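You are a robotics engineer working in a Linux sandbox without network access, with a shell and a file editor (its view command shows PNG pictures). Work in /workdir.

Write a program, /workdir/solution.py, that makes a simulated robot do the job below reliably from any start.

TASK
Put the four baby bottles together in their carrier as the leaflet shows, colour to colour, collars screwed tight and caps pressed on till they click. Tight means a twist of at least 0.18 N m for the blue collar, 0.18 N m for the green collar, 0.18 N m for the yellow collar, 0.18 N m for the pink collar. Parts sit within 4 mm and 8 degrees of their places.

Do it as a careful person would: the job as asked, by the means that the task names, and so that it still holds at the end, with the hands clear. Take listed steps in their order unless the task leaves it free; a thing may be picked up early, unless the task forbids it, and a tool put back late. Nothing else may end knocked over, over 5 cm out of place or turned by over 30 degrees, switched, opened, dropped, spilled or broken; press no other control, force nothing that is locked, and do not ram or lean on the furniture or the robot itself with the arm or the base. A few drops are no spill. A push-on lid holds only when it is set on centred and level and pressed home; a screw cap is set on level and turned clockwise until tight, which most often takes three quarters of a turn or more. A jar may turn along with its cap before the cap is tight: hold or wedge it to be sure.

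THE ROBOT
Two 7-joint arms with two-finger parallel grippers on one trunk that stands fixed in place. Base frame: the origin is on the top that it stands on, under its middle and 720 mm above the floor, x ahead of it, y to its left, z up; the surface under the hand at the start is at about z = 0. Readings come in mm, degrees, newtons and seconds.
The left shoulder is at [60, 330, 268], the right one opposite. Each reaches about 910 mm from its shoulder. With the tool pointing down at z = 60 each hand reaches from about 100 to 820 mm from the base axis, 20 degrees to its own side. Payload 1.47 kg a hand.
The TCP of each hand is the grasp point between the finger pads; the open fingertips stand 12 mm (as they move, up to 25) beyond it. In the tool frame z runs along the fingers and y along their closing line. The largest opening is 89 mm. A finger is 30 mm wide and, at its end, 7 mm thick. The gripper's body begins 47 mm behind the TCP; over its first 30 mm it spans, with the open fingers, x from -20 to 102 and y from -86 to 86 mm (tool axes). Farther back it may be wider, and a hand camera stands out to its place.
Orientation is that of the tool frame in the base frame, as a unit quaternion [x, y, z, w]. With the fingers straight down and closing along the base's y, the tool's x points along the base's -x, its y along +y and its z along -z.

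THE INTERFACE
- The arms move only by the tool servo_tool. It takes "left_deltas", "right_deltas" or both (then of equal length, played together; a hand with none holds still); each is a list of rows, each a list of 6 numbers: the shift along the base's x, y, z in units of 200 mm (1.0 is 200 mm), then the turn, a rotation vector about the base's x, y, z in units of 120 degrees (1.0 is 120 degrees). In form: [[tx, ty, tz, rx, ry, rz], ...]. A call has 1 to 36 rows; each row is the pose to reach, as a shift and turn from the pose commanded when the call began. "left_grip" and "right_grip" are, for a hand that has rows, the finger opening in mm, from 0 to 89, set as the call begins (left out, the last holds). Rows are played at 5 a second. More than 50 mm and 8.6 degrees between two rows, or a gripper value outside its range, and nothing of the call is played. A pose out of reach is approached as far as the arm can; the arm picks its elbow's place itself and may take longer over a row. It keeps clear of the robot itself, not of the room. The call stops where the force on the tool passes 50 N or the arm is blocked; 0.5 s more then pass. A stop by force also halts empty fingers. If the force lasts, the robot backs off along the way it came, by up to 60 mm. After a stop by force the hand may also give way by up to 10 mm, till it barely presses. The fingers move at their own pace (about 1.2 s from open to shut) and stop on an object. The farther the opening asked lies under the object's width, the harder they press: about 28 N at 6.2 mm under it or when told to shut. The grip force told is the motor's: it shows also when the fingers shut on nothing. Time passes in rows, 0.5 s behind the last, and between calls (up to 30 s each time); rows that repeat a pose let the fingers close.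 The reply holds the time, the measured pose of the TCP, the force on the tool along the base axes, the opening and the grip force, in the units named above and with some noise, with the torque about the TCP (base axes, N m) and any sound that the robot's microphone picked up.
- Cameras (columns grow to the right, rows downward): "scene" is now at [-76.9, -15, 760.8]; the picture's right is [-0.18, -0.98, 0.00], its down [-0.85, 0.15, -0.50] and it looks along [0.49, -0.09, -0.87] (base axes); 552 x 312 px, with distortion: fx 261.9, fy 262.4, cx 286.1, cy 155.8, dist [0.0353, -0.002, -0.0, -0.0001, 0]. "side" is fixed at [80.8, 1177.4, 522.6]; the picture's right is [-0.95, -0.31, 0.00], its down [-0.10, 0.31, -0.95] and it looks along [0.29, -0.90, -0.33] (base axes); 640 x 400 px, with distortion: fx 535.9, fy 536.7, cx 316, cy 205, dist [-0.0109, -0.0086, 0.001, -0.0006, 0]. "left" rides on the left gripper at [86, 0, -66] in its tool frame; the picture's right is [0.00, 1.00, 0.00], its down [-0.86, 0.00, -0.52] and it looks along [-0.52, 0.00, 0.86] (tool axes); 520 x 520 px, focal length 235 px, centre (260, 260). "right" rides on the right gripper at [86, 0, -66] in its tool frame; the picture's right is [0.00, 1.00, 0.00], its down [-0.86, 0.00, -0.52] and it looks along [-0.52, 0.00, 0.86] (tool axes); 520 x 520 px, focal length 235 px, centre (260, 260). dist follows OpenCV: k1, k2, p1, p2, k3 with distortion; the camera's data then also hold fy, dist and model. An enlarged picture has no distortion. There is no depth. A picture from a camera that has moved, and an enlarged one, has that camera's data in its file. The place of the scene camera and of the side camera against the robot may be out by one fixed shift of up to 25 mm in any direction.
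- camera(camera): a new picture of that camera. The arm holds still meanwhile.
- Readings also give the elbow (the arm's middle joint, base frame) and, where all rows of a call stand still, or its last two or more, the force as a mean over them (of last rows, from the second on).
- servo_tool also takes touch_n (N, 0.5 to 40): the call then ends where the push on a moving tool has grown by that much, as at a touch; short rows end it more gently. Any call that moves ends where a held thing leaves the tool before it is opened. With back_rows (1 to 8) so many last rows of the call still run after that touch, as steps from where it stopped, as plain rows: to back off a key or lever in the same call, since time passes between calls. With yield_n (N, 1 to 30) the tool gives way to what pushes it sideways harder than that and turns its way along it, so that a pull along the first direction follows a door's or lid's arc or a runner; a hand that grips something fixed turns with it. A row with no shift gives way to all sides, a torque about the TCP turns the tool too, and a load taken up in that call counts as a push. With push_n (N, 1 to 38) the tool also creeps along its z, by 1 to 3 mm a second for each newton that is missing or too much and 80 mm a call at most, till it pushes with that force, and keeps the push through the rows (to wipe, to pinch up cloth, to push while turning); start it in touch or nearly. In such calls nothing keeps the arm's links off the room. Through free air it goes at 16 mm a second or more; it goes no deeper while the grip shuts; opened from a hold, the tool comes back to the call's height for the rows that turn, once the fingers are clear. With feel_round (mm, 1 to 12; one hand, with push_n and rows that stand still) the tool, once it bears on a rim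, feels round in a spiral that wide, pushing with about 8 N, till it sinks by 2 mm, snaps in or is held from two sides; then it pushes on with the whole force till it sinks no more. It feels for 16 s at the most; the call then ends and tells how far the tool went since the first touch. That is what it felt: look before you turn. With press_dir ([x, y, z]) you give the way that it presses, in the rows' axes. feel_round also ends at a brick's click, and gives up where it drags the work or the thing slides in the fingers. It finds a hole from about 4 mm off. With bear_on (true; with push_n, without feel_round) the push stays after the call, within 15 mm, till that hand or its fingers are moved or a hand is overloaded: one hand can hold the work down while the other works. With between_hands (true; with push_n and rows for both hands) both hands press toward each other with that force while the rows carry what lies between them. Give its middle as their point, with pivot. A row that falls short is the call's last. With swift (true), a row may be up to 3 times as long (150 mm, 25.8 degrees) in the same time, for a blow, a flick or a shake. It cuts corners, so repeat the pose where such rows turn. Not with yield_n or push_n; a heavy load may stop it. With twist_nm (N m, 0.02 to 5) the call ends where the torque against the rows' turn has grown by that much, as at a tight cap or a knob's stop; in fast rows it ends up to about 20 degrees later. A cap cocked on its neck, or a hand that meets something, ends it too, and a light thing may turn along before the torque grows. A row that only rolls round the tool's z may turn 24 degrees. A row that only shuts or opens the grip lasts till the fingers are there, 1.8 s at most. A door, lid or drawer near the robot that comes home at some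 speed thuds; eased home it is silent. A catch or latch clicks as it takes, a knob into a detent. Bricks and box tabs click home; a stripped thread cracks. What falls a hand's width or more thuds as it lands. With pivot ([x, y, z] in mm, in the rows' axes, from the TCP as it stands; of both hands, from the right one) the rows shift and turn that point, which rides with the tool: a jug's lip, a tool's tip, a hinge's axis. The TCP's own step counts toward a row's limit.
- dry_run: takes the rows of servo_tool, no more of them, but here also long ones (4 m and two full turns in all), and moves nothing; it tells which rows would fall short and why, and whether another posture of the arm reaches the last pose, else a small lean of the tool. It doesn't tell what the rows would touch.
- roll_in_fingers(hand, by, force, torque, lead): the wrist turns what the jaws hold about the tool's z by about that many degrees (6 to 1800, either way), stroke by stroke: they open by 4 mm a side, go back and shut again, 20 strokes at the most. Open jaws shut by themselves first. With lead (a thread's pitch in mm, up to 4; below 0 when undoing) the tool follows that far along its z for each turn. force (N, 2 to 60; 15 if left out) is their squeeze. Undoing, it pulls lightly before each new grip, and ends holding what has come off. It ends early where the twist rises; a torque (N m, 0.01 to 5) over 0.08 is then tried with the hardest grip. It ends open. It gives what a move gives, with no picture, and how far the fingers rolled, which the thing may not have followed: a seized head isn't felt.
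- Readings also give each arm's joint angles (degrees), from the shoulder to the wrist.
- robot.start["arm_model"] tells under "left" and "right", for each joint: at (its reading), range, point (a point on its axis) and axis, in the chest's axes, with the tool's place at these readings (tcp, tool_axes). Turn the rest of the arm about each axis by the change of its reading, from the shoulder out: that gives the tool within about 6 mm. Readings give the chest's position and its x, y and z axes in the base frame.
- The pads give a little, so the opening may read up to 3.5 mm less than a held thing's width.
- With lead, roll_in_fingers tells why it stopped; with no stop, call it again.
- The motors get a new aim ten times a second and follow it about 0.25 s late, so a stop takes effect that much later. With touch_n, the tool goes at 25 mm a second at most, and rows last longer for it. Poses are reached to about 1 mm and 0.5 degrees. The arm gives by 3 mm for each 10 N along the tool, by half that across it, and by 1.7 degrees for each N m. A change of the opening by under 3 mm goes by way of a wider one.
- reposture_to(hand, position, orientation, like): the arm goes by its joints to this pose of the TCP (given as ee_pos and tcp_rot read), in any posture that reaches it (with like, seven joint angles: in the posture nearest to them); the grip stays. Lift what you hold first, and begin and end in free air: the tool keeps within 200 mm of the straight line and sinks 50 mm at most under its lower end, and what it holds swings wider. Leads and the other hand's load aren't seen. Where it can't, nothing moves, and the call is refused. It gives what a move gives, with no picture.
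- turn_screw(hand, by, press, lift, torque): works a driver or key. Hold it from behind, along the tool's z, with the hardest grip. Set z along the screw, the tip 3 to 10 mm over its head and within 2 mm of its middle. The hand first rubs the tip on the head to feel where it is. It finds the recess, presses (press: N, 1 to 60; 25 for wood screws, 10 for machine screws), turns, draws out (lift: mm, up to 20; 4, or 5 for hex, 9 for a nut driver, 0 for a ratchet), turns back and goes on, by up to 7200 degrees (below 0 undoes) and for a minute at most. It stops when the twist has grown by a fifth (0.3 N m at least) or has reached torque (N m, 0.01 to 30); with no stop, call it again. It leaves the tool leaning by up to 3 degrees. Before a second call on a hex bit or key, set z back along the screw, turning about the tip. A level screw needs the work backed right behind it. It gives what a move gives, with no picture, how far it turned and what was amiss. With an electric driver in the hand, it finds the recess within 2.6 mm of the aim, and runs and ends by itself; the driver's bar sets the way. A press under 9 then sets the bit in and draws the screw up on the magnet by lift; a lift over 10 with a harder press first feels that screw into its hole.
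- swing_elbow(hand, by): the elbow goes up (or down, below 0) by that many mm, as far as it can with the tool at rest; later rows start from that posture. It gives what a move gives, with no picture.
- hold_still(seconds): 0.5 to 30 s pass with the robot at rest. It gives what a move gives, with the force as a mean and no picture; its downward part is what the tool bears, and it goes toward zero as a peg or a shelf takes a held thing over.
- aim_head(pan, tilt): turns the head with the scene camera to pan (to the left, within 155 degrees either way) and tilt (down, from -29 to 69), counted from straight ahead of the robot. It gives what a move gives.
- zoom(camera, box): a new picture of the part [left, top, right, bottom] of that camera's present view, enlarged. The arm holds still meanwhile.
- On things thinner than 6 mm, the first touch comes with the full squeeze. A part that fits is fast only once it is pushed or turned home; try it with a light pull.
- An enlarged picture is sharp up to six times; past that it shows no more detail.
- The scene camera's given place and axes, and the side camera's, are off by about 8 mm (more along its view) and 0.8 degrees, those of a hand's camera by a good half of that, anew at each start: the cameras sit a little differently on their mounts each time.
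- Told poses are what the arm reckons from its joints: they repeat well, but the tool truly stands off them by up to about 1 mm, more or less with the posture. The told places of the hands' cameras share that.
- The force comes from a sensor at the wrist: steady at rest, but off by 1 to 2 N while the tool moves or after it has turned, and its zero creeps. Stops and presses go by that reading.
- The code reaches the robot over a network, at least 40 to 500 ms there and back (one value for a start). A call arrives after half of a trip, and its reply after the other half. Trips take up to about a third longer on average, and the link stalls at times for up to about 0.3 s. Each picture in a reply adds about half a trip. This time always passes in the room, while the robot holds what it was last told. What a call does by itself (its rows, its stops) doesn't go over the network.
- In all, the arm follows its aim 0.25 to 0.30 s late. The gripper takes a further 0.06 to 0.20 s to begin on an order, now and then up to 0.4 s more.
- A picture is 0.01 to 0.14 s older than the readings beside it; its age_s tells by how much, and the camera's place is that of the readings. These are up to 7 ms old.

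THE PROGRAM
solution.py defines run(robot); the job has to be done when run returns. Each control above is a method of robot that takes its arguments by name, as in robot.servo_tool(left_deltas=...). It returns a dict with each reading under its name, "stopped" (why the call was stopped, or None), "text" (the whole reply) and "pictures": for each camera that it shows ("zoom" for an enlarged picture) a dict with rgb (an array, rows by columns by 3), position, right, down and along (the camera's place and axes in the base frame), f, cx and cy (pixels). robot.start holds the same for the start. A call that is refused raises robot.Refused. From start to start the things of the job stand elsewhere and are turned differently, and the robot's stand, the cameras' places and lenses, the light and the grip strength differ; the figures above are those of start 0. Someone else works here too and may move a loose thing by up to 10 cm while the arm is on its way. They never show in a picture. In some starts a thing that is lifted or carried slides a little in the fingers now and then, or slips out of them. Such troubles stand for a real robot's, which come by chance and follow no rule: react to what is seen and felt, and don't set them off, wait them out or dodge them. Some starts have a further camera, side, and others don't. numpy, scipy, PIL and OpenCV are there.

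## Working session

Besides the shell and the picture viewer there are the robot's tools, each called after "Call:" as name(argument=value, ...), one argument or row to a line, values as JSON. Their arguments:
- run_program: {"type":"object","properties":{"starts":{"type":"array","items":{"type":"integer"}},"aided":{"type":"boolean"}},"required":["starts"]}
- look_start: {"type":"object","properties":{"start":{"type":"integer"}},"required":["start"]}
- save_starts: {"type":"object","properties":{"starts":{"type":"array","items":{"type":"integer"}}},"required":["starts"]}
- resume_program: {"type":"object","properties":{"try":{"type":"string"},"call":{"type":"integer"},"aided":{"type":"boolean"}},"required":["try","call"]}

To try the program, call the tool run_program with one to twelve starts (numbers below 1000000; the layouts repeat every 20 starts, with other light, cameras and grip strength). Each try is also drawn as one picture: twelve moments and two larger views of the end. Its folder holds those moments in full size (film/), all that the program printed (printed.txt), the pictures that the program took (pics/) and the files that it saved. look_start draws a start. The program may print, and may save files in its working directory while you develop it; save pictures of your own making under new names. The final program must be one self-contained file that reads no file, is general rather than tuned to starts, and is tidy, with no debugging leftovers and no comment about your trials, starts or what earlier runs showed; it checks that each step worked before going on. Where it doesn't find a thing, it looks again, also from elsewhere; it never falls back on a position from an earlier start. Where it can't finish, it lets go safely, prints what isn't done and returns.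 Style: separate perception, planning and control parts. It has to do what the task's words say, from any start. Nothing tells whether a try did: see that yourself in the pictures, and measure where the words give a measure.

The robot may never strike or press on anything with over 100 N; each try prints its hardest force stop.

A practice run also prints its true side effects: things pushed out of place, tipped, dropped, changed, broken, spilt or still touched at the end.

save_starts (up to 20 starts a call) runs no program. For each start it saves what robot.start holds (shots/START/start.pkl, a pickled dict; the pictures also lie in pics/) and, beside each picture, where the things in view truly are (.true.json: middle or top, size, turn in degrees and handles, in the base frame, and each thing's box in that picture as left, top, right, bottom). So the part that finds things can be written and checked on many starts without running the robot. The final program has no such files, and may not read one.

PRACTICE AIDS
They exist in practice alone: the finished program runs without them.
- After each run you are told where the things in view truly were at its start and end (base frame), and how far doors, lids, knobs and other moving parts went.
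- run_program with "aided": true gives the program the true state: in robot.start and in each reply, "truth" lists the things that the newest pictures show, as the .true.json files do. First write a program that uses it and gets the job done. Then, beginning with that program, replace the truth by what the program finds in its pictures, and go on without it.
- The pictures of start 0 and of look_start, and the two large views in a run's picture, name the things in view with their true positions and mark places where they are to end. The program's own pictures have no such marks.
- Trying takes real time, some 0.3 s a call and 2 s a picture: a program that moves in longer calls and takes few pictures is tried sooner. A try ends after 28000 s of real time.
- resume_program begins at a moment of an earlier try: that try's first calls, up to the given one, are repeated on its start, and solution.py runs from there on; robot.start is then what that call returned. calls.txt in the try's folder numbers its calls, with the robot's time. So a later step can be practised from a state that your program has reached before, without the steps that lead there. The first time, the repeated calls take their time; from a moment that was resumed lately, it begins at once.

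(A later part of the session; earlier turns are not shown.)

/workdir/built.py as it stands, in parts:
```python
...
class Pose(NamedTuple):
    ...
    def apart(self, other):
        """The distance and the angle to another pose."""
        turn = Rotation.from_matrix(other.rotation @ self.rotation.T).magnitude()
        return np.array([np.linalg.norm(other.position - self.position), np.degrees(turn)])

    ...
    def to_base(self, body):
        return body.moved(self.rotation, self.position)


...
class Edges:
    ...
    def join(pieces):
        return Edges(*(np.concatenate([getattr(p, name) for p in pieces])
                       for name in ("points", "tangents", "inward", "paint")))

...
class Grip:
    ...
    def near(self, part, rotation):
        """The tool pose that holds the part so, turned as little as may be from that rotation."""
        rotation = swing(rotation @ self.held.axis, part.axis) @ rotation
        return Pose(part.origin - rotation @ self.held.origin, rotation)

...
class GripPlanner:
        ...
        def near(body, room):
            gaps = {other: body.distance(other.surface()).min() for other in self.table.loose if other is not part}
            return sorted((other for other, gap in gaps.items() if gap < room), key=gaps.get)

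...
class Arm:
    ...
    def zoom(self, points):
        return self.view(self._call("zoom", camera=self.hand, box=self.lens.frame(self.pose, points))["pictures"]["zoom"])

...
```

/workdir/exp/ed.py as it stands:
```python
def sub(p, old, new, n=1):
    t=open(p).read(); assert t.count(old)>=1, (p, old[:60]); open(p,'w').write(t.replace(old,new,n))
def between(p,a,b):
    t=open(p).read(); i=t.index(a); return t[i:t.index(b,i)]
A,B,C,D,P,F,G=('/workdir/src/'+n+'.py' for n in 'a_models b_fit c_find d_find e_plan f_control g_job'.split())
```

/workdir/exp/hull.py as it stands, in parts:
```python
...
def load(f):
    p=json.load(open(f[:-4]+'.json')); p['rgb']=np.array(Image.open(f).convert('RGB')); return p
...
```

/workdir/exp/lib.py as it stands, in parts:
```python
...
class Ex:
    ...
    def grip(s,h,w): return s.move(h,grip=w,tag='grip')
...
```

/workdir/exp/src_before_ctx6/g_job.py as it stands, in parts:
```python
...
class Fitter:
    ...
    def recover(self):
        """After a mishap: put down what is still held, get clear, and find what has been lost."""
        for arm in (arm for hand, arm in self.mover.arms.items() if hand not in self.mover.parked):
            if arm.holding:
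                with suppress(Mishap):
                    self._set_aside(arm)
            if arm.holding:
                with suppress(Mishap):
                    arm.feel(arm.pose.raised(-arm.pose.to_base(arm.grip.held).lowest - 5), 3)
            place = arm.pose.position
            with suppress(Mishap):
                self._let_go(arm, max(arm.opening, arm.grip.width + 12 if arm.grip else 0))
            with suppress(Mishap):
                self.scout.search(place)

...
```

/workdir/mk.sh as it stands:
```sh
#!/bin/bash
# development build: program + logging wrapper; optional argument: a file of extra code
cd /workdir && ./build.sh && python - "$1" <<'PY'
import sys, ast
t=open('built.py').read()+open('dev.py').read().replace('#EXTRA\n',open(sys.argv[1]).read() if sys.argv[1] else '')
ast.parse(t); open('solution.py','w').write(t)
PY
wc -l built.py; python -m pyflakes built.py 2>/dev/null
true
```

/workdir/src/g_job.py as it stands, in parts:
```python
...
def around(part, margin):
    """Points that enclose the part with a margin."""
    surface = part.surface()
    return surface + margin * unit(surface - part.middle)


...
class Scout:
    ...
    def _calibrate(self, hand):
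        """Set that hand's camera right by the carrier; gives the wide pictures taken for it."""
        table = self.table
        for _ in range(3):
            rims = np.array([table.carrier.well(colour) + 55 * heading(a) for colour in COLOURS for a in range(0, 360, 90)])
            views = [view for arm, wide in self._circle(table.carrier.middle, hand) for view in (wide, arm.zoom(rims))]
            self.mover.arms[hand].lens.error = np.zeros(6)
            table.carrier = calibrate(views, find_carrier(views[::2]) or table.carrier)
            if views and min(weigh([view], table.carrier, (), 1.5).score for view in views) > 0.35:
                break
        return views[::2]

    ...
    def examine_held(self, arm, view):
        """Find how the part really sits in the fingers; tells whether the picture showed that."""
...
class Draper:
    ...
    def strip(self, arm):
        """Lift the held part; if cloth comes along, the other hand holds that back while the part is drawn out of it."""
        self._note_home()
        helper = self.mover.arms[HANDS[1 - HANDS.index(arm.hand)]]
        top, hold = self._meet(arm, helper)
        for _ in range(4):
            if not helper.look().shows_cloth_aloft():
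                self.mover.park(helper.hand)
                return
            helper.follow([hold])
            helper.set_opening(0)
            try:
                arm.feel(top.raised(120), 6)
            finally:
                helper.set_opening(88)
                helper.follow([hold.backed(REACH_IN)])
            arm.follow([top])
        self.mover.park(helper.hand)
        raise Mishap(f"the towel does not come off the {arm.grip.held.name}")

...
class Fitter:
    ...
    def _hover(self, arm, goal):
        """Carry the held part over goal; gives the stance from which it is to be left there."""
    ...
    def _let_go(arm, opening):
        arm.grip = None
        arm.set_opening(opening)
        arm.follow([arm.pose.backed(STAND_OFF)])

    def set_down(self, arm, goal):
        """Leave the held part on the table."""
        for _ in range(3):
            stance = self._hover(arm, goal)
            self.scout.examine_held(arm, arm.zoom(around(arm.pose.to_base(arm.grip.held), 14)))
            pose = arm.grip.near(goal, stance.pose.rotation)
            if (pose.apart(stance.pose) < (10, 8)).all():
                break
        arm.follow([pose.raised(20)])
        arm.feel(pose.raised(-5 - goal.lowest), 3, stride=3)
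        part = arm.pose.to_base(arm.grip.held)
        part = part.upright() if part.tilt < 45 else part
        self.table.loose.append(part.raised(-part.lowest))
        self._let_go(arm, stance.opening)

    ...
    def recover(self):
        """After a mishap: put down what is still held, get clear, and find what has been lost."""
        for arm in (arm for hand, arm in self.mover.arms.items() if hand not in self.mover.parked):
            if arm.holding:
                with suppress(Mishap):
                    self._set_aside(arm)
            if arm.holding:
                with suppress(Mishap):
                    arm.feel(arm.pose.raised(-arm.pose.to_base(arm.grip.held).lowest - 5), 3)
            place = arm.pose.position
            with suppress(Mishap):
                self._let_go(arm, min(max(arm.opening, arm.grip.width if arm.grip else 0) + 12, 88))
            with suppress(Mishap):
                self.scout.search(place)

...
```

View /workdir/view/a.png

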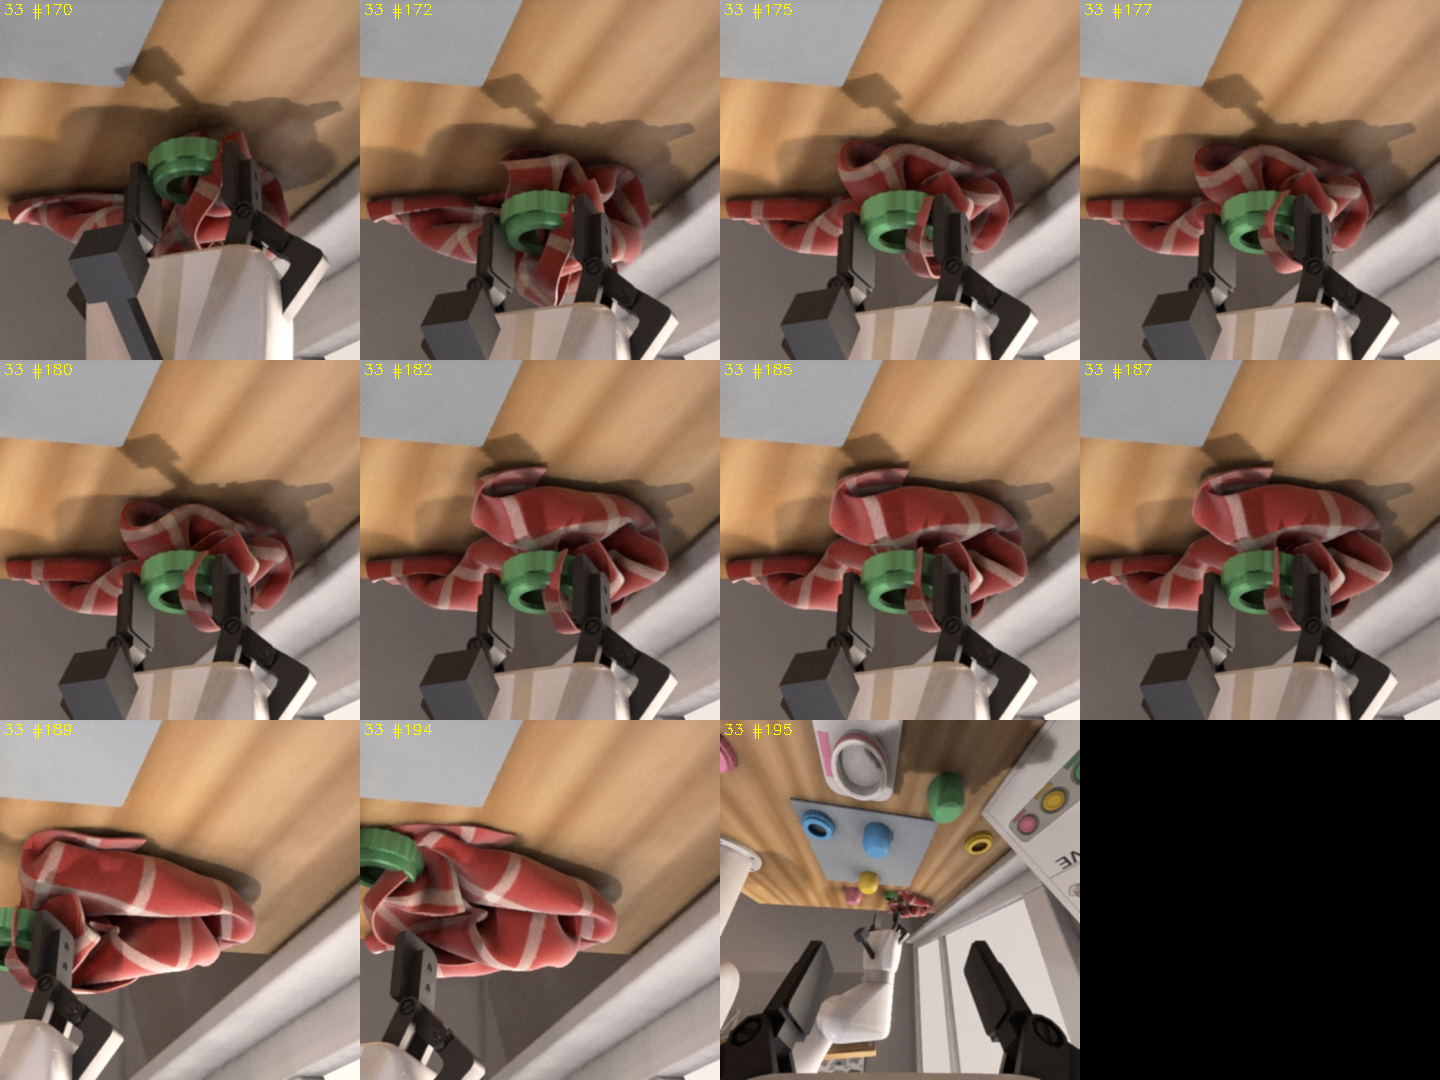

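```bash
cd /workdir && cp -r src exp/src_twohand && cp exp/src_before_ctx6/{b_fit,e_plan,g_job}.py src/ && python - <<'EOF'
exec(open('/workdir/exp/ed.py').read())
sub(G,'''        stance = self._hover(arm, goal)
        self.scout.examine_held(arm, arm.zoom(around(arm.pose.to_base(arm.grip.held), 14)))
        pose = arm.grip.near(goal, stance.pose.rotation)
''','''        for _ in range(3):
            stance = self._hover(arm, goal)
            self.scout.examine_held(arm, arm.zoom(around(arm.pose.to_base(arm.grip.held), 14)))
            pose = arm.grip.near(goal, stance.pose.rotation)
            if (pose.apart(stance.pose) < (10, 8)).all():
                break
''')
sub(G,"self._let_go(arm, max(arm.opening, arm.grip.width + 12 if arm.grip else 0))","self._let_go(arm, min(max(arm.opening, arm.grip.width if arm.grip else 0) + 12, 88))")
t=open('dev.py').read()
t=''.join(l for l in t.splitlines(True) if 'Draper' not in l and 'shows_cloth_aloft' not in l)
open('dev.py','w').write(t)
EOF
diff exp/src_twohand/g_job.py src/g_job.py | grep '^>' ; ./mk.sh; grep -n "fold_towel" src/*.py
```

```text
>                 if table.ground.towel.touches(transfer.part):
>                     self.scout.look_under_towel()
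>     def fold_towel(self, place, shift):
>         """Pinch the towel near place, lift that piece and lay it down that much farther on."""
>         plan = self.planner.fold(place, shift)
>         if not plan:
>             raise Mishap("the towel is not to be got hold of")
>         hand, pose = plan
>         arm = self.mover.use(hand)
>         self.planner.shun(hand, pose)
>         if self.mover.travel(arm, pose.raised(FOLD), PINCH, then=[pose]):
>             arm.feel(pose.raised(-3), 5)
>             arm.pinch()
>             arm.rise(40)
>             over = Pose(pose.position + shift, pose.rotation)
>             arm.follow([pose.raised(FOLD), over.raised(FOLD)])
>             arm.feel(over.raised(FOLD / 2), 3)
>             arm.set_opening(PINCH + 10)
>             arm.follow([over.raised(FOLD + 40)])
>             self.scout.look_under_towel()
> 
2268 built.py
src/g_job.py:356:    def fold_towel(self, place, shift):
```

Call:
run_program(
  starts=[42,45,50,52,54,56,41,47],
  aided=true,
)

```text
start 42: the program ran to its end; ended at 1184 s after 600 calls; force stops 0; side effects: none; picture: runs/029_start42/film.png
truly, at the start (base frame, mm): bottle carrier middle [325.0, -22.0, 15.0], turned -90.0 degrees; blue baby bottle middle [379.0, 285.0, 63.0], turned -105.0 degrees; rubber teat middle [533.0, 426.0, 22.0], turned -51.0 degrees; green baby bottle middle [485.0, 358.0, 55.0], turned 95.0 degrees; rubber teat middle [191.0, 139.0, 22.0], turned -27.0 degrees; yellow baby bottle middle [388.0, 461.0, 55.0], turned -75.0 degrees; rubber teat middle [219.0, 381.0, 30.0], turned 90.0 degrees; pink baby bottle middle [302.0, 381.0, 63.0], turned -90.0 degrees; rubber teat middle [60.0, 183.0, 22.0], turned -100.0 degrees; blue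 collar middle [237.0, -257.0, 18.0], turned 90.0 degrees; blue bottle cap middle [223.0, -147.0, 23.0], turned -81.0 degrees; green collar middle [453.0, -433.0, 14.0], turned 14.0 degrees; green bottle cap middle [511.0, -268.0, 23.0], turned 158.0 degrees; yellow collar middle [323.0, -348.0, 18.0], turned -97.0 degrees; yellow bottle cap middle [441.0, -38.0, 23.0], turned -104.0 degrees; pink collar middle [429.0, -515.0, 10.0], turned 49.0 degrees
truly, at the end (base frame, mm): bottle carrier middle [326.0, -22.0, 15.0], turned -90.0 degrees; blue baby bottle middle [328.0, 98.0, 63.0], turned -163.0 degrees; rubber teat middle [327.0, 97.0, 133.0], turned -141.0 degrees; green baby bottle middle [329.0, 19.0, 63.0], turned 25.0 degrees; rubber teat middle [328.0, -141.0, 133.0], turned -76.0 degrees; yellow baby bottle middle [328.0, -61.0, 63.0], turned 163.0 degrees; rubber teat middle [329.0, 20.0, 133.0], turned 3.0 degrees; pink baby bottle middle [328.0, -141.0, 63.0], turned 159.0 degrees; rubber teat middle [329.0, -61.0, 133.0], turned -133.0 degrees; blue collar middle [328.0, 98.0, 115.0], turned -82.0 degrees; blue bottle cap middle [328.0, 98.0, 141.0], turned -159.0 degrees; green collar middle [329.0, 19.0, 115.0], turned -134.0 degrees; green bottle cap middle [329.0, 19.0, 141.0], turned -170.0 degrees; yellow collar middle [328.0, -61.0, 115.0], turned 83.0 degrees; yellow bottle cap middle [328.0, -61.0, 141.0], turned -107.0 degrees; pink collar middle [328.0, -141.0, 115.0], turned -120.0 degrees
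All four bottles are put together.
calls 600 pics 131 clock 1184 real 2201 cpu 138 MB 424 cpus 2

start 45: the program ran to its end; ended at 810 s after 521 calls; force stops 0; side effects: none; picture: runs/029_start45/film.png
truly, at the start (base frame, mm): bottle carrier middle [374.0, -59.0, 15.0], turned -95.0 degrees; blue baby bottle middle [623.0, 265.0, 55.0], turned -87.0 degrees; rubber teat middle [241.0, 62.0, 22.0], turned 21.0 degrees; green baby bottle middle [487.0, -69.0, 55.0], turned -38.0 degrees; rubber teat middle [532.0, 263.0, 22.0], turned -109.0 degrees; yellow baby bottle middle [440.0, 298.0, 63.0], turned -145.0 degrees; rubber teat middle [100.0, 187.0, 22.0], turned 137.0 degrees; pink baby bottle middle [362.0, 331.0, 63.0], turned -89.0 degrees; rubber teat middle [495.0, 64.0, 22.0], turned 79.0 degrees; blue collar middle [287.0, -307.0, 18.0], turned 90.0 degrees; blue bottle cap middle [417.0, -313.0, 31.0], turned -60.0 degrees; green collar middle [504.0, -403.0, 14.0], turned -14.0 degrees; green bottle cap middle [525.0, -316.0, 23.0], turned -61.0 degrees; yellow collar middle [287.0, -473.0, 18.0], turned 90.0 degrees; yellow bottle cap middle [206.0, -275.0, 23.0], turned 79.0 degrees; pink collar middle [365.0, -440.0, 18.0], turned -101.0 degrees
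truly, at the end (base frame, mm): bottle carrier middle [374.0, -59.0, 15.0], turned -95.0 degrees; blue baby bottle middle [387.0, 60.0, 63.0], turned -167.0 degrees; rubber teat middle [365.0, -179.0, 133.0], turned -16.0 degrees; green baby bottle middle [381.0, -19.0, 63.0], turned -58.0 degrees; rubber teat middle [381.0, -20.0, 133.0], turned -174.0 degrees; yellow baby bottle middle [374.0, -99.0, 63.0], turned 126.0 degrees; rubber teat middle [387.0, 60.0, 133.0], turned 135.0 degrees; pink baby bottle middle [366.0, -179.0, 63.0], turned 166.0 degrees; rubber teat middle [374.0, -100.0, 133.0], turned 52.0 degrees; blue collar middle [387.0, 60.0, 115.0], turned -89.0 degrees; blue bottle cap middle [387.0, 60.0, 141.0], turned -29.0 degrees; green collar middle [381.0, -19.0, 115.0], turned -173.0 degrees; green bottle cap middle [381.0, -19.0, 141.0], turned -15.0 degrees; yellow collar middle [374.0, -99.0, 115.0], turned -62.0 degrees; yellow bottle cap middle [374.0, -99.0, 141.0], turned 93.0 degrees; pink collar middle [366.0, -179.0, 115.0], turned 91.0 degrees
All four bottles are put together.
calls 521 pics 114 clock 810 real 1485 cpu 103 MB 496 cpus 2

start 50: the program ran to its end; ended at 1025 s after 558 calls; force stops 0; side effects: none; picture: runs/029_start50/film.png
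truly, at the start (base frame, mm): bottle carrier middle [365.0, -70.0, 15.0], turned -89.0 degrees; blue baby bottle middle [485.0, 66.0, 55.0], turned 39.0 degrees; rubber teat middle [180.0, 203.0, 22.0], turned 164.0 degrees; green baby bottle middle [471.0, -180.0, 55.0], turned -154.0 degrees; rubber teat middle [641.0, 258.0, 22.0], turned -38.0 degrees; yellow baby bottle middle [480.0, 346.0, 63.0], turned -90.0 degrees; rubber teat middle [527.0, 182.0, 18.0], turned -92.0 degrees; pink baby bottle middle [370.0, 333.0, 63.0], turned -90.0 degrees; rubber teat middle [216.0, 67.0, 22.0], turned 124.0 degrees; blue collar middle [287.0, -307.0, 18.0], turned 90.0 degrees; blue bottle cap middle [358.0, -391.0, 31.0], turned 153.0 degrees; green collar middle [418.0, -288.0, 18.0], turned -49.0 degrees; green bottle cap middle [464.0, -29.0, 23.0], turned 61.0 degrees; yellow collar middle [256.0, -205.0, 10.0], turned -53.0 degrees; yellow bottle cap middle [439.0, -490.0, 31.0], turned 68.0 degrees; pink collar middle [443.0, -585.0, 11.0], turned 85.0 degrees
truly, at the end (base frame, mm): bottle carrier middle [365.0, -70.0, 15.0], turned -89.0 degrees; blue baby bottle middle [365.0, 49.0, 63.0], turned -9.0 degrees; rubber teat middle [369.0, -111.0, 133.0], turned 124.0 degrees; green baby bottle middle [368.0, -30.0, 63.0], turned -142.0 degrees; rubber teat middle [367.0, -31.0, 133.0], turned 160.0 degrees; yellow baby bottle middle [369.0, -111.0, 63.0], turned -179.0 degrees; rubber teat middle [365.0, 49.0, 133.0], turned -4.0 degrees; pink baby bottle middle [370.0, -189.0, 63.0], turned 167.0 degrees; rubber teat middle [369.0, -189.0, 133.0], turned 88.0 degrees; blue collar middle [365.0, 49.0, 115.0], turned -94.0 degrees; blue bottle cap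 middle [365.0, 49.0, 141.0], turned -154.0 degrees; green collar middle [368.0, -30.0, 115.0], turned 168.0 degrees; green bottle cap middle [368.0, -30.0, 141.0], turned 105.0 degrees; yellow collar middle [369.0, -111.0, 115.0], turned 71.0 degrees; yellow bottle cap middle [369.0, -111.0, 141.0], turned 128.0 degrees; pink collar middle [370.0, -189.0, 115.0], turned -90.0 degrees
All four bottles are put together.
calls 558 pics 111 clock 1025 real 1777 cpu 115 MB 426 cpus 2

start 52: the program ran to its end; ended at 837 s after 539 calls; force stops 2, the hardest at 50 N; side effects: none; picture: runs/029_start52/film.png
truly, at the start (base frame, mm): bottle carrier middle [297.0, -37.0, 15.0], turned -91.0 degrees; blue baby bottle middle [438.0, 16.0, 55.0], turned -12.0 degrees; rubber teat middle [436.0, 233.0, 30.0], turned 14.0 degrees; green baby bottle middle [422.0, 304.0, 63.0], turned -14.0 degrees; rubber teat middle [364.0, 489.0, 22.0], turned 179.0 degrees; yellow baby bottle middle [529.0, 419.0, 55.0], turned -20.0 degrees; rubber teat middle [237.0, 383.0, 30.0], turned 90.0 degrees; pink baby bottle middle [72.0, 194.0, 55.0], turned -43.0 degrees; rubber teat middle [425.0, 476.0, 22.0], turned -94.0 degrees; blue collar middle [424.0, -61.0, 10.0], turned -104.0 degrees; blue bottle cap middle [519.0, -222.0, 23.0], turned 176.0 degrees; green collar middle [532.0, -419.0, 10.0], turned 126.0 degrees; green bottle cap middle [412.0, -156.0, 23.0], turned -20.0 degrees; yellow collar middle [346.0, -408.0, 18.0], turned -135.0 degrees; yellow bottle cap middle [482.0, -334.0, 23.0], turned 72.0 degrees; pink collar middle [378.0, -539.0, 10.0], turned 77.0 degrees
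truly, at the end (base frame, mm): bottle carrier middle [297.0, -37.0, 15.0], turned -90.0 degrees; blue baby bottle middle [301.0, 84.0, 63.0], turned -39.0 degrees; green baby bottle middle [300.0, 4.0, 63.0], turned -164.0 degrees; rubber teat middle [301.0, 84.0, 133.0], turned 69.0 degrees; yellow baby bottle middle [301.0, -76.0, 63.0], turned -118.0 degrees; rubber teat middle [301.0, -76.0, 133.0], turned -37.0 degrees; pink baby bottle middle [299.0, -156.0, 63.0], turned -45.0 degrees; blue collar middle [301.0, 84.0, 115.0], turned 55.0 degrees; blue bottle cap middle [301.0, 84.0, 141.0], turned -34.0 degrees; green collar middle [300.0, 4.0, 115.0], turned -82.0 degrees; green bottle cap middle [300.0, 4.0, 141.0], turned 7.0 degrees; yellow collar middle [301.0, -76.0, 115.0], turned 65.0 degrees; yellow bottle cap middle [301.0, -76.0, 141.0], turned 122.0 degrees; pink collar middle [299.0, -156.0, 115.0], turned -76.0 degrees; pink bottle cap middle [299.0, -156.0, 141.0], turned 49.0 degrees; cap drying mat middle [320.0, -340.0, 4.0], turned -90.0 degrees
All four bottles are put together.
calls 539 pics 119 clock 837 real 1644 cpu 96 MB 446 cpus 2

start 54: the program ran to its end; ended at 860 s after 553 calls; force stops 0; side effects: none; picture: runs/029_start54/film.png
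truly, at the start (base frame, mm): bottle carrier middle [374.0, -185.0, 15.0], turned -91.0 degrees; blue baby bottle middle [593.0, 163.0, 55.0], turned 97.0 degrees; rubber teat middle [505.0, 72.0, 22.0], turned 70.0 degrees; green baby bottle middle [541.0, 317.0, 55.0], turned 18.0 degrees; rubber teat middle [439.0, 68.0, 30.0], turned 99.0 degrees; yellow baby bottle middle [485.0, -59.0, 55.0], turned -53.0 degrees; rubber teat middle [177.0, 62.0, 22.0], turned -104.0 degrees; pink baby bottle middle [370.0, 233.0, 63.0], turned -90.0 degrees; rubber teat middle [442.0, 235.0, 30.0], turned 65.0 degrees; blue collar middle [274.0, -338.0, 10.0], turned 169.0 degrees; blue bottle cap middle [481.0, -243.0, 23.0], turned -16.0 degrees; green collar middle [416.0, -544.0, 18.0], turned 158.0 degrees; green bottle cap middle [486.0, -166.0, 23.0], turned -77.0 degrees; yellow collar middle [337.0, -696.0, 10.0], turned -165.0 degrees; yellow bottle cap middle [564.0, -563.0, 23.0], turned 87.0 degrees; pink collar middle [193.0, -291.0, 10.0], turned -117.0 degrees
truly, at the end (base frame, mm): bottle carrier middle [375.0, -185.0, 15.0], turned -91.0 degrees; blue baby bottle middle [380.0, -65.0, 63.0], turned 49.0 degrees; rubber teat middle [377.0, -224.0, 133.0], turned 26.0 degrees; green baby bottle middle [378.0, -144.0, 63.0], turned -79.0 degrees; rubber teat middle [377.0, -303.0, 133.0], turned 42.0 degrees; yellow baby bottle middle [377.0, -224.0, 63.0], turned -122.0 degrees; rubber teat middle [379.0, -144.0, 133.0], turned -125.0 degrees; pink baby bottle middle [376.0, -304.0, 63.0], turned -138.0 degrees; rubber teat middle [380.0, -65.0, 133.0], turned 20.0 degrees; blue collar middle [380.0, -65.0, 115.0], turned -46.0 degrees; blue bottle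 cap middle [380.0, -65.0, 141.0], turned -8.0 degrees; green collar middle [378.0, -144.0, 115.0], turned -3.0 degrees; green bottle cap middle [378.0, -144.0, 141.0], turned 8.0 degrees; yellow collar middle [377.0, -224.0, 115.0], turned 46.0 degrees; yellow bottle cap middle [377.0, -224.0, 141.0], turned 159.0 degrees; pink collar middle [376.0, -304.0, 115.0], turned 5.0 degrees
All four bottles are put together.
calls 553 pics 130 clock 860 real 1574 cpu 106 MB 495 cpus 2

start 56: the program ran to its end; ended at 965 s after 537 calls; force stops 0; side effects: none; picture: runs/029_start56/film.png
truly, at the start (base frame, mm): bottle carrier middle [358.0, -24.0, 15.0], turned -84.0 degrees; blue baby bottle middle [436.0, 315.0, 63.0], turned -169.0 degrees; rubber teat middle [637.0, 301.0, 22.0], turned -152.0 degrees; green baby bottle middle [483.0, 97.0, 55.0], turned -29.0 degrees; rubber teat middle [179.0, 365.0, 22.0], turned 40.0 degrees; yellow baby bottle middle [455.0, 197.0, 63.0], turned -5.0 degrees; rubber teat middle [271.0, 385.0, 30.0], turned 92.0 degrees; pink baby bottle middle [515.0, 486.0, 55.0], turned 85.0 degrees; rubber teat middle [234.0, 140.0, 22.0], turned 8.0 degrees; blue collar middle [287.0, -257.0, 18.0], turned 90.0 degrees; blue bottle cap middle [486.0, -67.0, 23.0], turned -107.0 degrees; green collar middle [347.0, -380.0, 18.0], turned 179.0 degrees; green bottle cap middle [404.0, -263.0, 31.0], turned 66.0 degrees; yellow collar middle [582.0, -293.0, 10.0], turned -97.0 degrees; yellow bottle cap middle [283.0, -522.0, 23.0], turned -69.0 degrees; pink collar middle [169.0, -163.0, 10.0], turned 9.0 degrees
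truly, at the end (base frame, mm): bottle carrier middle [358.0, -24.0, 15.0], turned -84.0 degrees; blue baby bottle middle [350.0, 96.0, 63.0], turned 124.0 degrees; rubber teat middle [350.0, 96.0, 133.0], turned 63.0 degrees; green baby bottle middle [357.0, 16.0, 63.0], turned -66.0 degrees; rubber teat middle [358.0, 16.0, 133.0], turned -49.0 degrees; yellow baby bottle middle [366.0, -63.0, 63.0], turned -52.0 degrees; rubber teat middle [365.0, -63.0, 133.0], turned 5.0 degrees; pink baby bottle middle [372.0, -142.0, 63.0], turned -34.0 degrees; rubber teat middle [373.0, -142.0, 133.0], turned -31.0 degrees; blue collar middle [350.0, 96.0, 115.0], turned -91.0 degrees; blue bottle cap middle [350.0, 96.0, 141.0], turned -87.0 degrees; green collar middle [357.0, 16.0, 115.0], turned 27.0 degrees; green bottle cap middle [357.0, 16.0, 141.0], turned 95.0 degrees; yellow collar middle [366.0, -63.0, 115.0], turned 76.0 degrees; yellow bottle cap middle [366.0, -63.0, 141.0], turned 19.0 degrees; pink collar middle [372.0, -142.0, 115.0], turned 40.0 degrees
All four bottles are put together.
calls 537 pics 121 clock 965 real 1811 cpu 151 MB 496 cpus 2

start 41: the program ran to its end; ended at 1067 s after 554 calls; force stops 0; side effects: none; picture: runs/029_start41/film.png
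truly, at the start (base frame, mm): bottle carrier middle [370.0, 130.0, 15.0], turned -90.0 degrees; blue baby bottle middle [574.0, 514.0, 25.0], turned -90.0 degrees; rubber teat middle [380.0, 453.0, 30.0], turned 83.0 degrees; green baby bottle middle [495.0, 300.0, 55.0], turned 62.0 degrees; rubber teat middle [370.0, 371.0, 30.0], turned 83.0 degrees; yellow baby bottle middle [499.0, 552.0, 63.0], turned 33.0 degrees; rubber teat middle [184.0, 509.0, 22.0], turned -88.0 degrees; pink baby bottle middle [390.0, 536.0, 63.0], turned -97.0 degrees; rubber teat middle [220.0, 253.0, 22.0], turned -60.0 degrees; blue collar middle [575.0, -278.0, 10.0], turned -179.0 degrees; blue bottle cap middle [370.0, -107.0, 31.0], turned 90.0 degrees; green collar middle [481.0, 100.0, 10.0], turned 3.0 degrees; green bottle cap middle [334.0, -384.0, 23.0], turned 71.0 degrees; yellow collar middle [287.0, -273.0, 18.0], turned 90.0 degrees; yellow bottle cap middle [563.0, -121.0, 23.0], turned -5.0 degrees; pink collar middle [409.0, -258.0, 18.0], turned 148.0 degrees
truly, at the end (base frame, mm): bottle carrier middle [370.0, 131.0, 15.0], turned -90.0 degrees; blue baby bottle middle [374.0, 251.0, 63.0], turned -48.0 degrees; rubber teat middle [373.0, 171.0, 133.0], turned 5.0 degrees; green baby bottle middle [373.0, 172.0, 63.0], turned 15.0 degrees; rubber teat middle [374.0, 89.0, 133.0], turned 19.0 degrees; yellow baby bottle middle [373.0, 90.0, 63.0], turned -50.0 degrees; rubber teat middle [374.0, 252.0, 133.0], turned -177.0 degrees; pink baby bottle middle [373.0, 11.0, 63.0], turned 145.0 degrees; rubber teat middle [374.0, 12.0, 133.0], turned -92.0 degrees; blue collar middle [374.0, 251.0, 115.0], turned 29.0 degrees; blue bottle cap middle [374.0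, 251.0, 141.0], turned 110.0 degrees; green collar middle [373.0, 172.0, 115.0], turned 159.0 degrees; green bottle cap middle [373.0, 172.0, 141.0], turned 136.0 degrees; yellow collar middle [373.0, 90.0, 115.0], turned -86.0 degrees; yellow bottle cap middle [373.0, 90.0, 141.0], turned 43.0 degrees; pink collar middle [373.0, 11.0, 115.0], turned -44.0 degrees
All four bottles are put together.
calls 554 pics 121 clock 1067 real 1854 cpu 128 MB 495 cpus 2

start 47: the program ran to its end; ended at 876 s after 487 calls; force stops 0; side effects: none; picture: runs/029_start47/film.png
truly, at the start (base frame, mm): bottle carrier middle [363.0, 15.0, 15.0], turned -95.0 degrees; blue baby bottle middle [446.0, 373.0, 63.0], turned 83.0 degrees; rubber teat middle [237.0, 177.0, 22.0], turned -75.0 degrees; green baby bottle middle [490.0, 156.0, 55.0], turned -149.0 degrees; rubber teat middle [471.0, 23.0, 22.0], turned -150.0 degrees; yellow baby bottle middle [460.0, 560.0, 25.0], turned 177.0 degrees; rubber teat middle [645.0, 439.0, 22.0], turned -67.0 degrees; pink baby bottle middle [370.0, 433.0, 63.0], turned -90.0 degrees; rubber teat middle [613.0, 368.0, 22.0], turned -114.0 degrees; blue collar middle [287.0, -207.0, 18.0], turned 90.0 degrees; blue bottle cap middle [479.0, -63.0, 23.0], turned 104.0 degrees; green collar middle [571.0, -249.0, 10.0], turned 131.0 degrees; green bottle cap middle [151.0, -126.0, 23.0], turned -172.0 degrees; yellow collar middle [398.0, -216.0, 18.0], turned -9.0 degrees; yellow bottle cap middle [336.0, -479.0, 23.0], turned -135.0 degrees; pink collar middle [416.0, -301.0, 18.0], turned -143.0 degrees
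truly, at the end (base frame, mm): bottle carrier middle [364.0, 16.0, 15.0], turned -95.0 degrees; blue baby bottle middle [377.0, 135.0, 63.0], turned 28.0 degrees; rubber teat middle [365.0, -24.0, 133.0], turned -88.0 degrees; green baby bottle middle [370.0, 54.0, 63.0], turned 160.0 degrees; rubber teat middle [357.0, -104.0, 133.0], turned 162.0 degrees; yellow baby bottle middle [364.0, -24.0, 63.0], turned 109.0 degrees; rubber teat middle [377.0, 135.0, 133.0], turned 179.0 degrees; pink baby bottle middle [357.0, -104.0, 63.0], turned 166.0 degrees; rubber teat middle [369.0, 54.0, 133.0], turned 169.0 degrees; blue collar middle [377.0, 135.0, 115.0], turned -80.0 degrees; blue bottle cap middle [377.0, 135.0, 141.0], turned 127.0 degrees; green collar middle [370.0, 54.0, 115.0], turned -67.0 degrees; green bottle cap middle [370.0, 54.0, 141.0], turned -162.0 degrees; yellow collar middle [364.0, -24.0, 115.0], turned 145.0 degrees; yellow bottle cap middle [364.0, -24.0, 141.0], turned -60.0 degrees; pink collar middle [357.0, -104.0, 115.0], turned 31.0 degrees
All four bottles are put together.
calls 487 pics 99 clock 876 real 1622 cpu 106 MB 418 cpus 2
```

```bash
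cd /workdir && cp solution.py exp/solution_029.py; grep -n "passed its limit" runs/029_start*/log.txt | sed 's/ q \[[^]]*\]//; s/  */ /g' | cut -c1-260; for s in 41 42 45 47 50 52 54 56; do echo -n "$s: "; grep "torque grew" runs/029_start$s/log.txt | sed -E 's/.*twist_nm.: ([0-9.]+).*\[ *[-0-9.]+ +[-0-9.]+ +([0-9.]+) *\] \[.*Mz ([-0-9.]+).*/lim \1 z \2 Mz \3;/' | tr '\n' ' '; echo; done
```

```text
runs/029_start52/log.txt:350:#298 [436] r 14 {'push_n': 33, 'twist_nm': 0.23} [299.4 82.5 142.2] [14. 1. -1.] F [-0.3, -0.1, 0.6] Mz 0.02 w 42.0 stopped in row 2: the force on the tool passed its limit at 50 N (the readings are from after the stop)
runs/029_start52/log.txt:358:#306 [446] r 4 {'push_n': 33} [300.6 83.1 142.4] [15. 0. -1.] F [0.0, -1.0, 14.1] Mz -0.02 w 42.0 stopped in row 4: the force on the tool passed its limit at 50 N (the readings are from after the stop)
41: lim 0.26 z 141.6 Mz -0.03; lim 0.26 z 141.9 Mz -0.01; lim 0.3 z 142. Mz -0.01; lim 0.28 z 141.9 Mz -0.02; 
42: lim 0.26 z 142.2 Mz 0.0; lim 0.29 z 142. Mz -0.01; lim 0.29 z 142.1 Mz 0.0; lim 0.25 z 142. Mz 0.0; 
45: lim 0.26 z 142.1 Mz 0.01; lim 0.29 z 142.4 Mz 0.0; lim 0.28 z 142.3 Mz 0.01; lim 0.28 z 142.1 Mz 0.02; 
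47: lim 0.28 z 142.5 Mz 0.01; lim 0.25 z 142. Mz 0.0; lim 0.22 z 142.7 Mz 0.01; lim 0.28 z 142.2 Mz 0.01; 
50: lim 0.29 z 141.8 Mz 0.01; lim 0.3 z 142.5 Mz 0.01; lim 0.29 z 142.4 Mz 0.01; lim 0.29 z 142.3 Mz 0.0; 
52: lim 0.28 z 142.5 Mz -0.01; lim 0.29 z 141.8 Mz 0.0; lim 0.28 z 142. Mz 0.0; lim 0.26 z 142. Mz 0.01; 
54: lim 0.26 z 142.3 Mz 0.0; lim 0.23 z 142.3 Mz 0.0; lim 0.29 z 142.3 Mz 0.0; lim 0.27 z 142.8 Mz 0.02; 
56: lim 0.26 z 142.1 Mz 0.0; lim 0.26 z 141.9 Mz 0.03; lim 0.27 z 142.2 Mz 0.01; lim 0.27 z 142.1 Mz 0.01; 
```

```bash
cd /workdir && ./lg 029_start52 282 322 200; grep -h "push_n': 33" runs/029_start*/log.txt | sed -E 's/.*F \[[-0-9.]+, [-0-9.]+, ([-0-9.]+)\].*/\1/' | sort -n | tail -12 | tr '\n' ' '
```

```text
#282 [407] r 3 {} [300.3 81.9 167.8] [105. -2. 0.] F [-0.2, -2.6, -0.7] Mz -0.01 w 58.5
#283 [411] r 15 {} [300.1 82. 168.1] [14. -0. -1.] F [-0.2, -0.1, -0.3] Mz -0.02 w 58.5
#284 [412] r 2 {} [300.2 81.8 154.8] [15. 0. -0.] F [0.0, 0.0, 0.0] Mz -0.02 w 58.5
#285 [413] r 3 {touch_n: 5} [300.2 83. 145.4] [15. -0. 0.] F [-0.1, -0.2, 0.2] Mz 0.0 w 58.5
#286 [415] r 1 {right_grip: 0.0} [300.3 82.6 145.5] [15. -0. 0.] F [0.0, 0.1, 0.0] Mz 0.0 w 42.0
#287 [416] r 3 {push_n: 20} [301.4 84.2 145.7] [15. -0. -0.] F [-2.5, -4.2, 19.6] Mz 0.0 w 42.0
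#288 [418] r 4 {push_n: 20} [300.2 82.8 145.3] [15. 0. -1.] F [0.3, 0.2, 18.5] Mz 0.01 w 42.0
#289 [421] r 15 {push_n: 20, twist_nm: 0.25} [299.9 82.5 141.7] [105. -2. 0.] F [-1.0, -4.1, 19.8] Mz 0.03 w 42.0
#290 [423] r 1 {right_grip: 58.0} [299.6 82.1 141.9] [105. -2. 0.] F [0.0, -2.7, -0.4] Mz 0.01 w 58.5
#291 [424] r 3 {} [299.6 82.3 165. ] [105. -1. 1.] F [0.0, -2.7, -0.6] Mz 0.01 w 58.5
#292 [428] r 15 {} [300.2 82.6 165.1] [15. -1. -1.] F [0.0, -0.2, 0.1] Mz 0.01 w 58.5
#293 [429] r 2 {} [300.4 81.5 151.4] [15. 0. -0.] F [0.1, -0.2, 0.2] Mz 0.0 w 58.5
#294 [430] r 3 {touch_n: 5} [299. 82.2 143.2] [15. 0. 0.] F [0.1, 0.0, 0.1] Mz 0.01 w 58.5
#295 [432] r 1 {right_grip: 0.0} [299. 82.2 143.3] [15. -0. 0.] F [-0.1, 0.1, 0.2] Mz 0.01 w 42.0
#296 [433] r 3 {push_n: 20} [301.1 84.5 143.3] [15. 0. -0.] F [-2.9, -4.1, 20.5] Mz 0.01 w 42.0
#297 [435] r 4 {push_n: 33} [299.6 83. 142. ] [15. 1. -1.] F [-2.2, -1.5, 30.8] Mz 0.04 w 42.0
#298 [436] r 14 {push_n: 33, twist_nm: 0.23} [299.4 82.5 142.2] [14. 1. -1.] F [-0.3, -0.1, 0.6] Mz 0.02 w 42.0 stopped in row 2: the force on the tool passed its limit at 50 N (the readings are from 
#299 [437] r 1 {right_grip: 58.0} [299.4 82.6 142.1] [14. 1. -1.] F [0.0, 0.1, -0.1] Mz 0.01 w 58.5
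#300 [438] r 3 {} [299. 82.9 178. ] [14. 1. -1.] F [-0.1, 0.0, -0.2] Mz 0.0 w 58.5
#301 [439] r 2 {} [299. 83. 177.9] [15. 1. -1.] F [-0.2, 0.1, -0.2] Mz 0.0 w 58.5
#302 [440] r 2 {} [299.9 81.8 152.3] [15. 0. -0.] F [-0.1, 0.1, 0.0] Mz 0.01 w 58.5
#303 [441] r 3 {touch_n: 5} [300.9 81.7 143.2] [15. -0. 0.] F [0.1, 0.1, 0.1] Mz -0.01 w 58.5
#304 [443] r 1 {right_grip: 0.0} [300.8 81.8 143.3] [15. -0. 0.] F [0.2, 0.0, 0.1] Mz 0.0 w 42.0
#305 [444] r 3 {push_n: 20} [301.9 84.3 143.2] [15. -0. -0.] F [-2.2, -3.8, 19.0] Mz -0.05 w 42.0
#306 [446] r 4 {push_n: 33} [300.6 83.1 142.4] [15. 0. -1.] F [0.0, -1.0, 14.1] Mz -0.02 w 42.0 stopped in row 4: the force on the tool passed its limit at 50 N (the readings are from after the stop)
#307 [447] r 14 {push_n: 33, twist_nm: 0.28} [301.6 86.2 142.5] [-21. 0. -1.] F [-0.2, -1.8, 1.3] Mz -0.01 w 42.0 stopped in row 4: the torque grew by the amount asked
#308 [449] r 1 {right_grip: 58.0} [301.6 86.2 142.4] [-21. 0. -1.] F [-0.1, -0.8, -0.4] Mz 0.0 w 58.5
#309 [450] r 3 {} [301.4 86.1 178.4] [-21. 0. -1.] F [0.0, -0.9, -0.3] Mz 0.0 w 58.5
#310 [451] r 2 {} [301.1 86.1 208.2] [-21. 0. -1.] F [0.0, -1.0, -0.4] Mz 0.0 w 58.5
#310 [451] fit (collar, green)
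#310 [451] next_transfer -> right green collar [ 531.6 -418.6 9.7] t0.4 ERR [-0.4 0.4 -0.3] tilt 0 lean 0 cost 0.0 open 63 goal [299.8 1.9 121.5] t0
#312 [457] r 26 {right_grip: 63.0} [ 531.6 -419.1 91. ] [167. -0. -0.] F [-0.1, -3.0, -0.4] Mz -0.01 w 63.2
#314 [457] close snug 0.46 score 0.84/114 green collar [ 531.2 -418.8 10.1] t0.7 ERR [-0.8 0.2 0.1] tilt 0 moved [-0.4 -0.2 0.4]
#314 [457] close snug 0.46 score 0.84/114 green collar [ 531.2 -418.8 10.1] t0.7 ERR [-0.8 0.2 0.1] tilt 0 moved [0. 0. 0.]
#314 [457] close snug 0.46 score 0.84/114 green collar [ 531.2 -418.8 10.1] t0.7 ERR [-0.8 0.2 0.1] tilt 0 moved [3. 0.2 7.6]
#314 [457] close snug 0.46 score 0.84/114 green collar [ 531.2 -418.8 10.1] t0.7 ERR [-0.8 0.2 0.1] tilt 0 moved [ 2.7 -1.5 8.1]
#314 [457] close snug 0.46 score 0.84/114 green collar [ 531.2 -418.8 10.1] t0.7 ERR [-0.8 0.2 0.1] tilt 0 moved [ 0.1 -0. 0.2]
#315 [461] r 2 {} [ 531.6 -419. 80.5] [167. -0. -0.] F [-0.1, -3.0, -0.6] Mz -0.01 w 63.2
#316 [464] r 8 {touch_n: 5} [ 531. -418.5 26.1] [167. 0. 0.] F [-0.1, -0.2, 0.1] Mz 0.01 w 63.2
#317 [465] r 1 {right_grip: 0.0} [ 531.1 -418.5 26.2] [167. 0. 0.] F [-0.1, -0.1, 0.2] Mz 0.01 w 49.2
#318 [466] r 3 {} [ 531.1 -418.6 50.5] [167. 0. 0.] F [0.1, -0.1, -0.3] Mz -0.01 w 49.2
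#320 [472] r 24 {} [299.4 2.3 195.4] [-120. -0. -0.] F [0.2, 0.2, -0.1] Mz 0.01 w 49.2
#321 [472] close snug 0.43 score 0.68/87 green collar [299.1 2.1 178.7] t0.7 ERR [-0.9 -0.9 -0.3] tilt 1 moved [-0.2 -0.2 -1. ]
#321 [472] examine_held -> True origin [-0.3 -0.1 26.2] lean 0.4 roll 0.1
#321 [472] examine_seat -> 0.56 carrier [298.7 -37.5 0. ] 89.3 green bottle [300.3 2.8 63. ] t0.0 ERR [-0.7 -0.2 0. ] tilt 0
#322 [474] r 2 {} [301. 2.4 191.2] [-120. 1. 0.] F [0.0, 0.3, -0.3] Mz 0.0 w 49.2
30.8 31.0 31.1 31.3 31.4 31.4 31.4 31.5 31.6 31.8 32.3 32.6 
```

```bash
cd /workdir && grep -H trace_towel runs/029_start*/log.txt runs/020_start*/log.txt runs/019_start39/log.txt | sed 's/runs.//; s/.log.txt//; s/  */ /g' | cut -c1-140; python - <<'EOF'
import pickle
L=pickle.load(open('/workdir/exp/layouts.pkl','rb'))
print(type(L), list(L)[:3] if isinstance(L,dict) else len(L))
x=L[0] if not isinstance(L,dict) else L[list(L)[0]]
print(str(x)[:600])
EOF
```

```text
029_start41:#121 [163] trace_towel -> 4 views, middle [ 521.4 -441.5 0. ] cells 1626 touching []
029_start42:#92 [142] trace_towel -> 4 views, middle [ 471.1 -591.7 0. ] cells 1622 touching []
029_start42:#402 [781] trace_towel -> 4 views, middle [ 446.9 -585.5 0. ] cells 2087 touching ['pink collar']
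029_start42:#453 [898] trace_towel -> 4 views, middle [ 423.8 -597.8 0. ] cells 2501 touching ['pink collar']
029_start42:#483 [950] trace_towel -> 4 views, middle [ 423.3 -598. 0. ] cells 2526 touching []
029_start45:#131 [146] trace_towel -> 4 views, middle [ 520.7 -642. 0. ] cells 1612 touching []
029_start47:#86 [116] trace_towel -> 4 views, middle [ 521.3 -542.9 0. ] cells 1609 touching []
029_start50:#93 [135] trace_towel -> 4 views, middle [ 520.2 -642.2 0. ] cells 1620 touching []
029_start50:#439 [811] trace_towel -> 4 views, middle [ 520. -642.3 0. ] cells 1637 touching []
029_start52:#121 [126] trace_towel -> 4 views, middle [ 470.9 -591.2 0. ] cells 1606 touching []
029_start52:#425 [647] trace_towel -> 4 views, middle [ 470.1 -591.8 0. ] cells 1623 touching []
029_start54:#160 [169] trace_towel -> 4 views, middle [ 522.1 -739.4 0. ] cells 1578 touching []
029_start56:#130 [158] trace_towel -> 4 views, middle [ 521.3 -592.3 0. ] cells 1619 touching []
020_start24:#127 [134] trace_towel -> 4 views, middle [ 434.4 -560.9 0. ] cells 1346 touching []
020_start26:#90 [131] trace_towel -> 4 views, middle [ 521.5 -692.1 0. ] cells 1617 touching []
020_start27:#118 [175] trace_towel -> 4 views, middle [ 521.9 -540.6 0. ] cells 1604 touching []
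020_start30:#92 [136] trace_towel -> 4 views, middle [ 520.5 -641. 0. ] cells 1641 touching []
020_start32:#92 [123] trace_towel -> 4 views, middle [ 471.9 -591.6 0. ] cells 1622 touching []
020_start33:#130 [184] trace_towel -> 4 views, middle [ 542.3 -564.5 0. ] cells 1408 touching []
020_start35:#101 [265] trace_towel -> 4 views, middle [ 523.1 -591. 0. ] cells 1617 touching []
020_start38:#124 [171] trace_towel -> 4 views, middle [ 521.5 -539.1 0. ] cells 1573 touching []
019_start39:#90 [124] trace_towel -> 4 views, middle [ 526.8 -649.4 0. ] cells 1678 touching []
019_start39:#114 [170] trace_towel -> 4 views, middle [ 531.1 -652. 0. ] cells 1723 touching []
019_start39:#135 [205] trace_towel -> 4 views, middle [ 536.6 -644.6 0. ] cells 1850 touching []
019_start39:#156 [242] trace_towel -> 4 views, middle [ 534.9 -655.8 0. ] cells 1734 touching []Traceback (most recent call last):
  File "<stdin>", line 2, in <module>
FileNotFoundError: [Errno 2] No such file or directory: '/workdir/exp/layouts.pkl'
```

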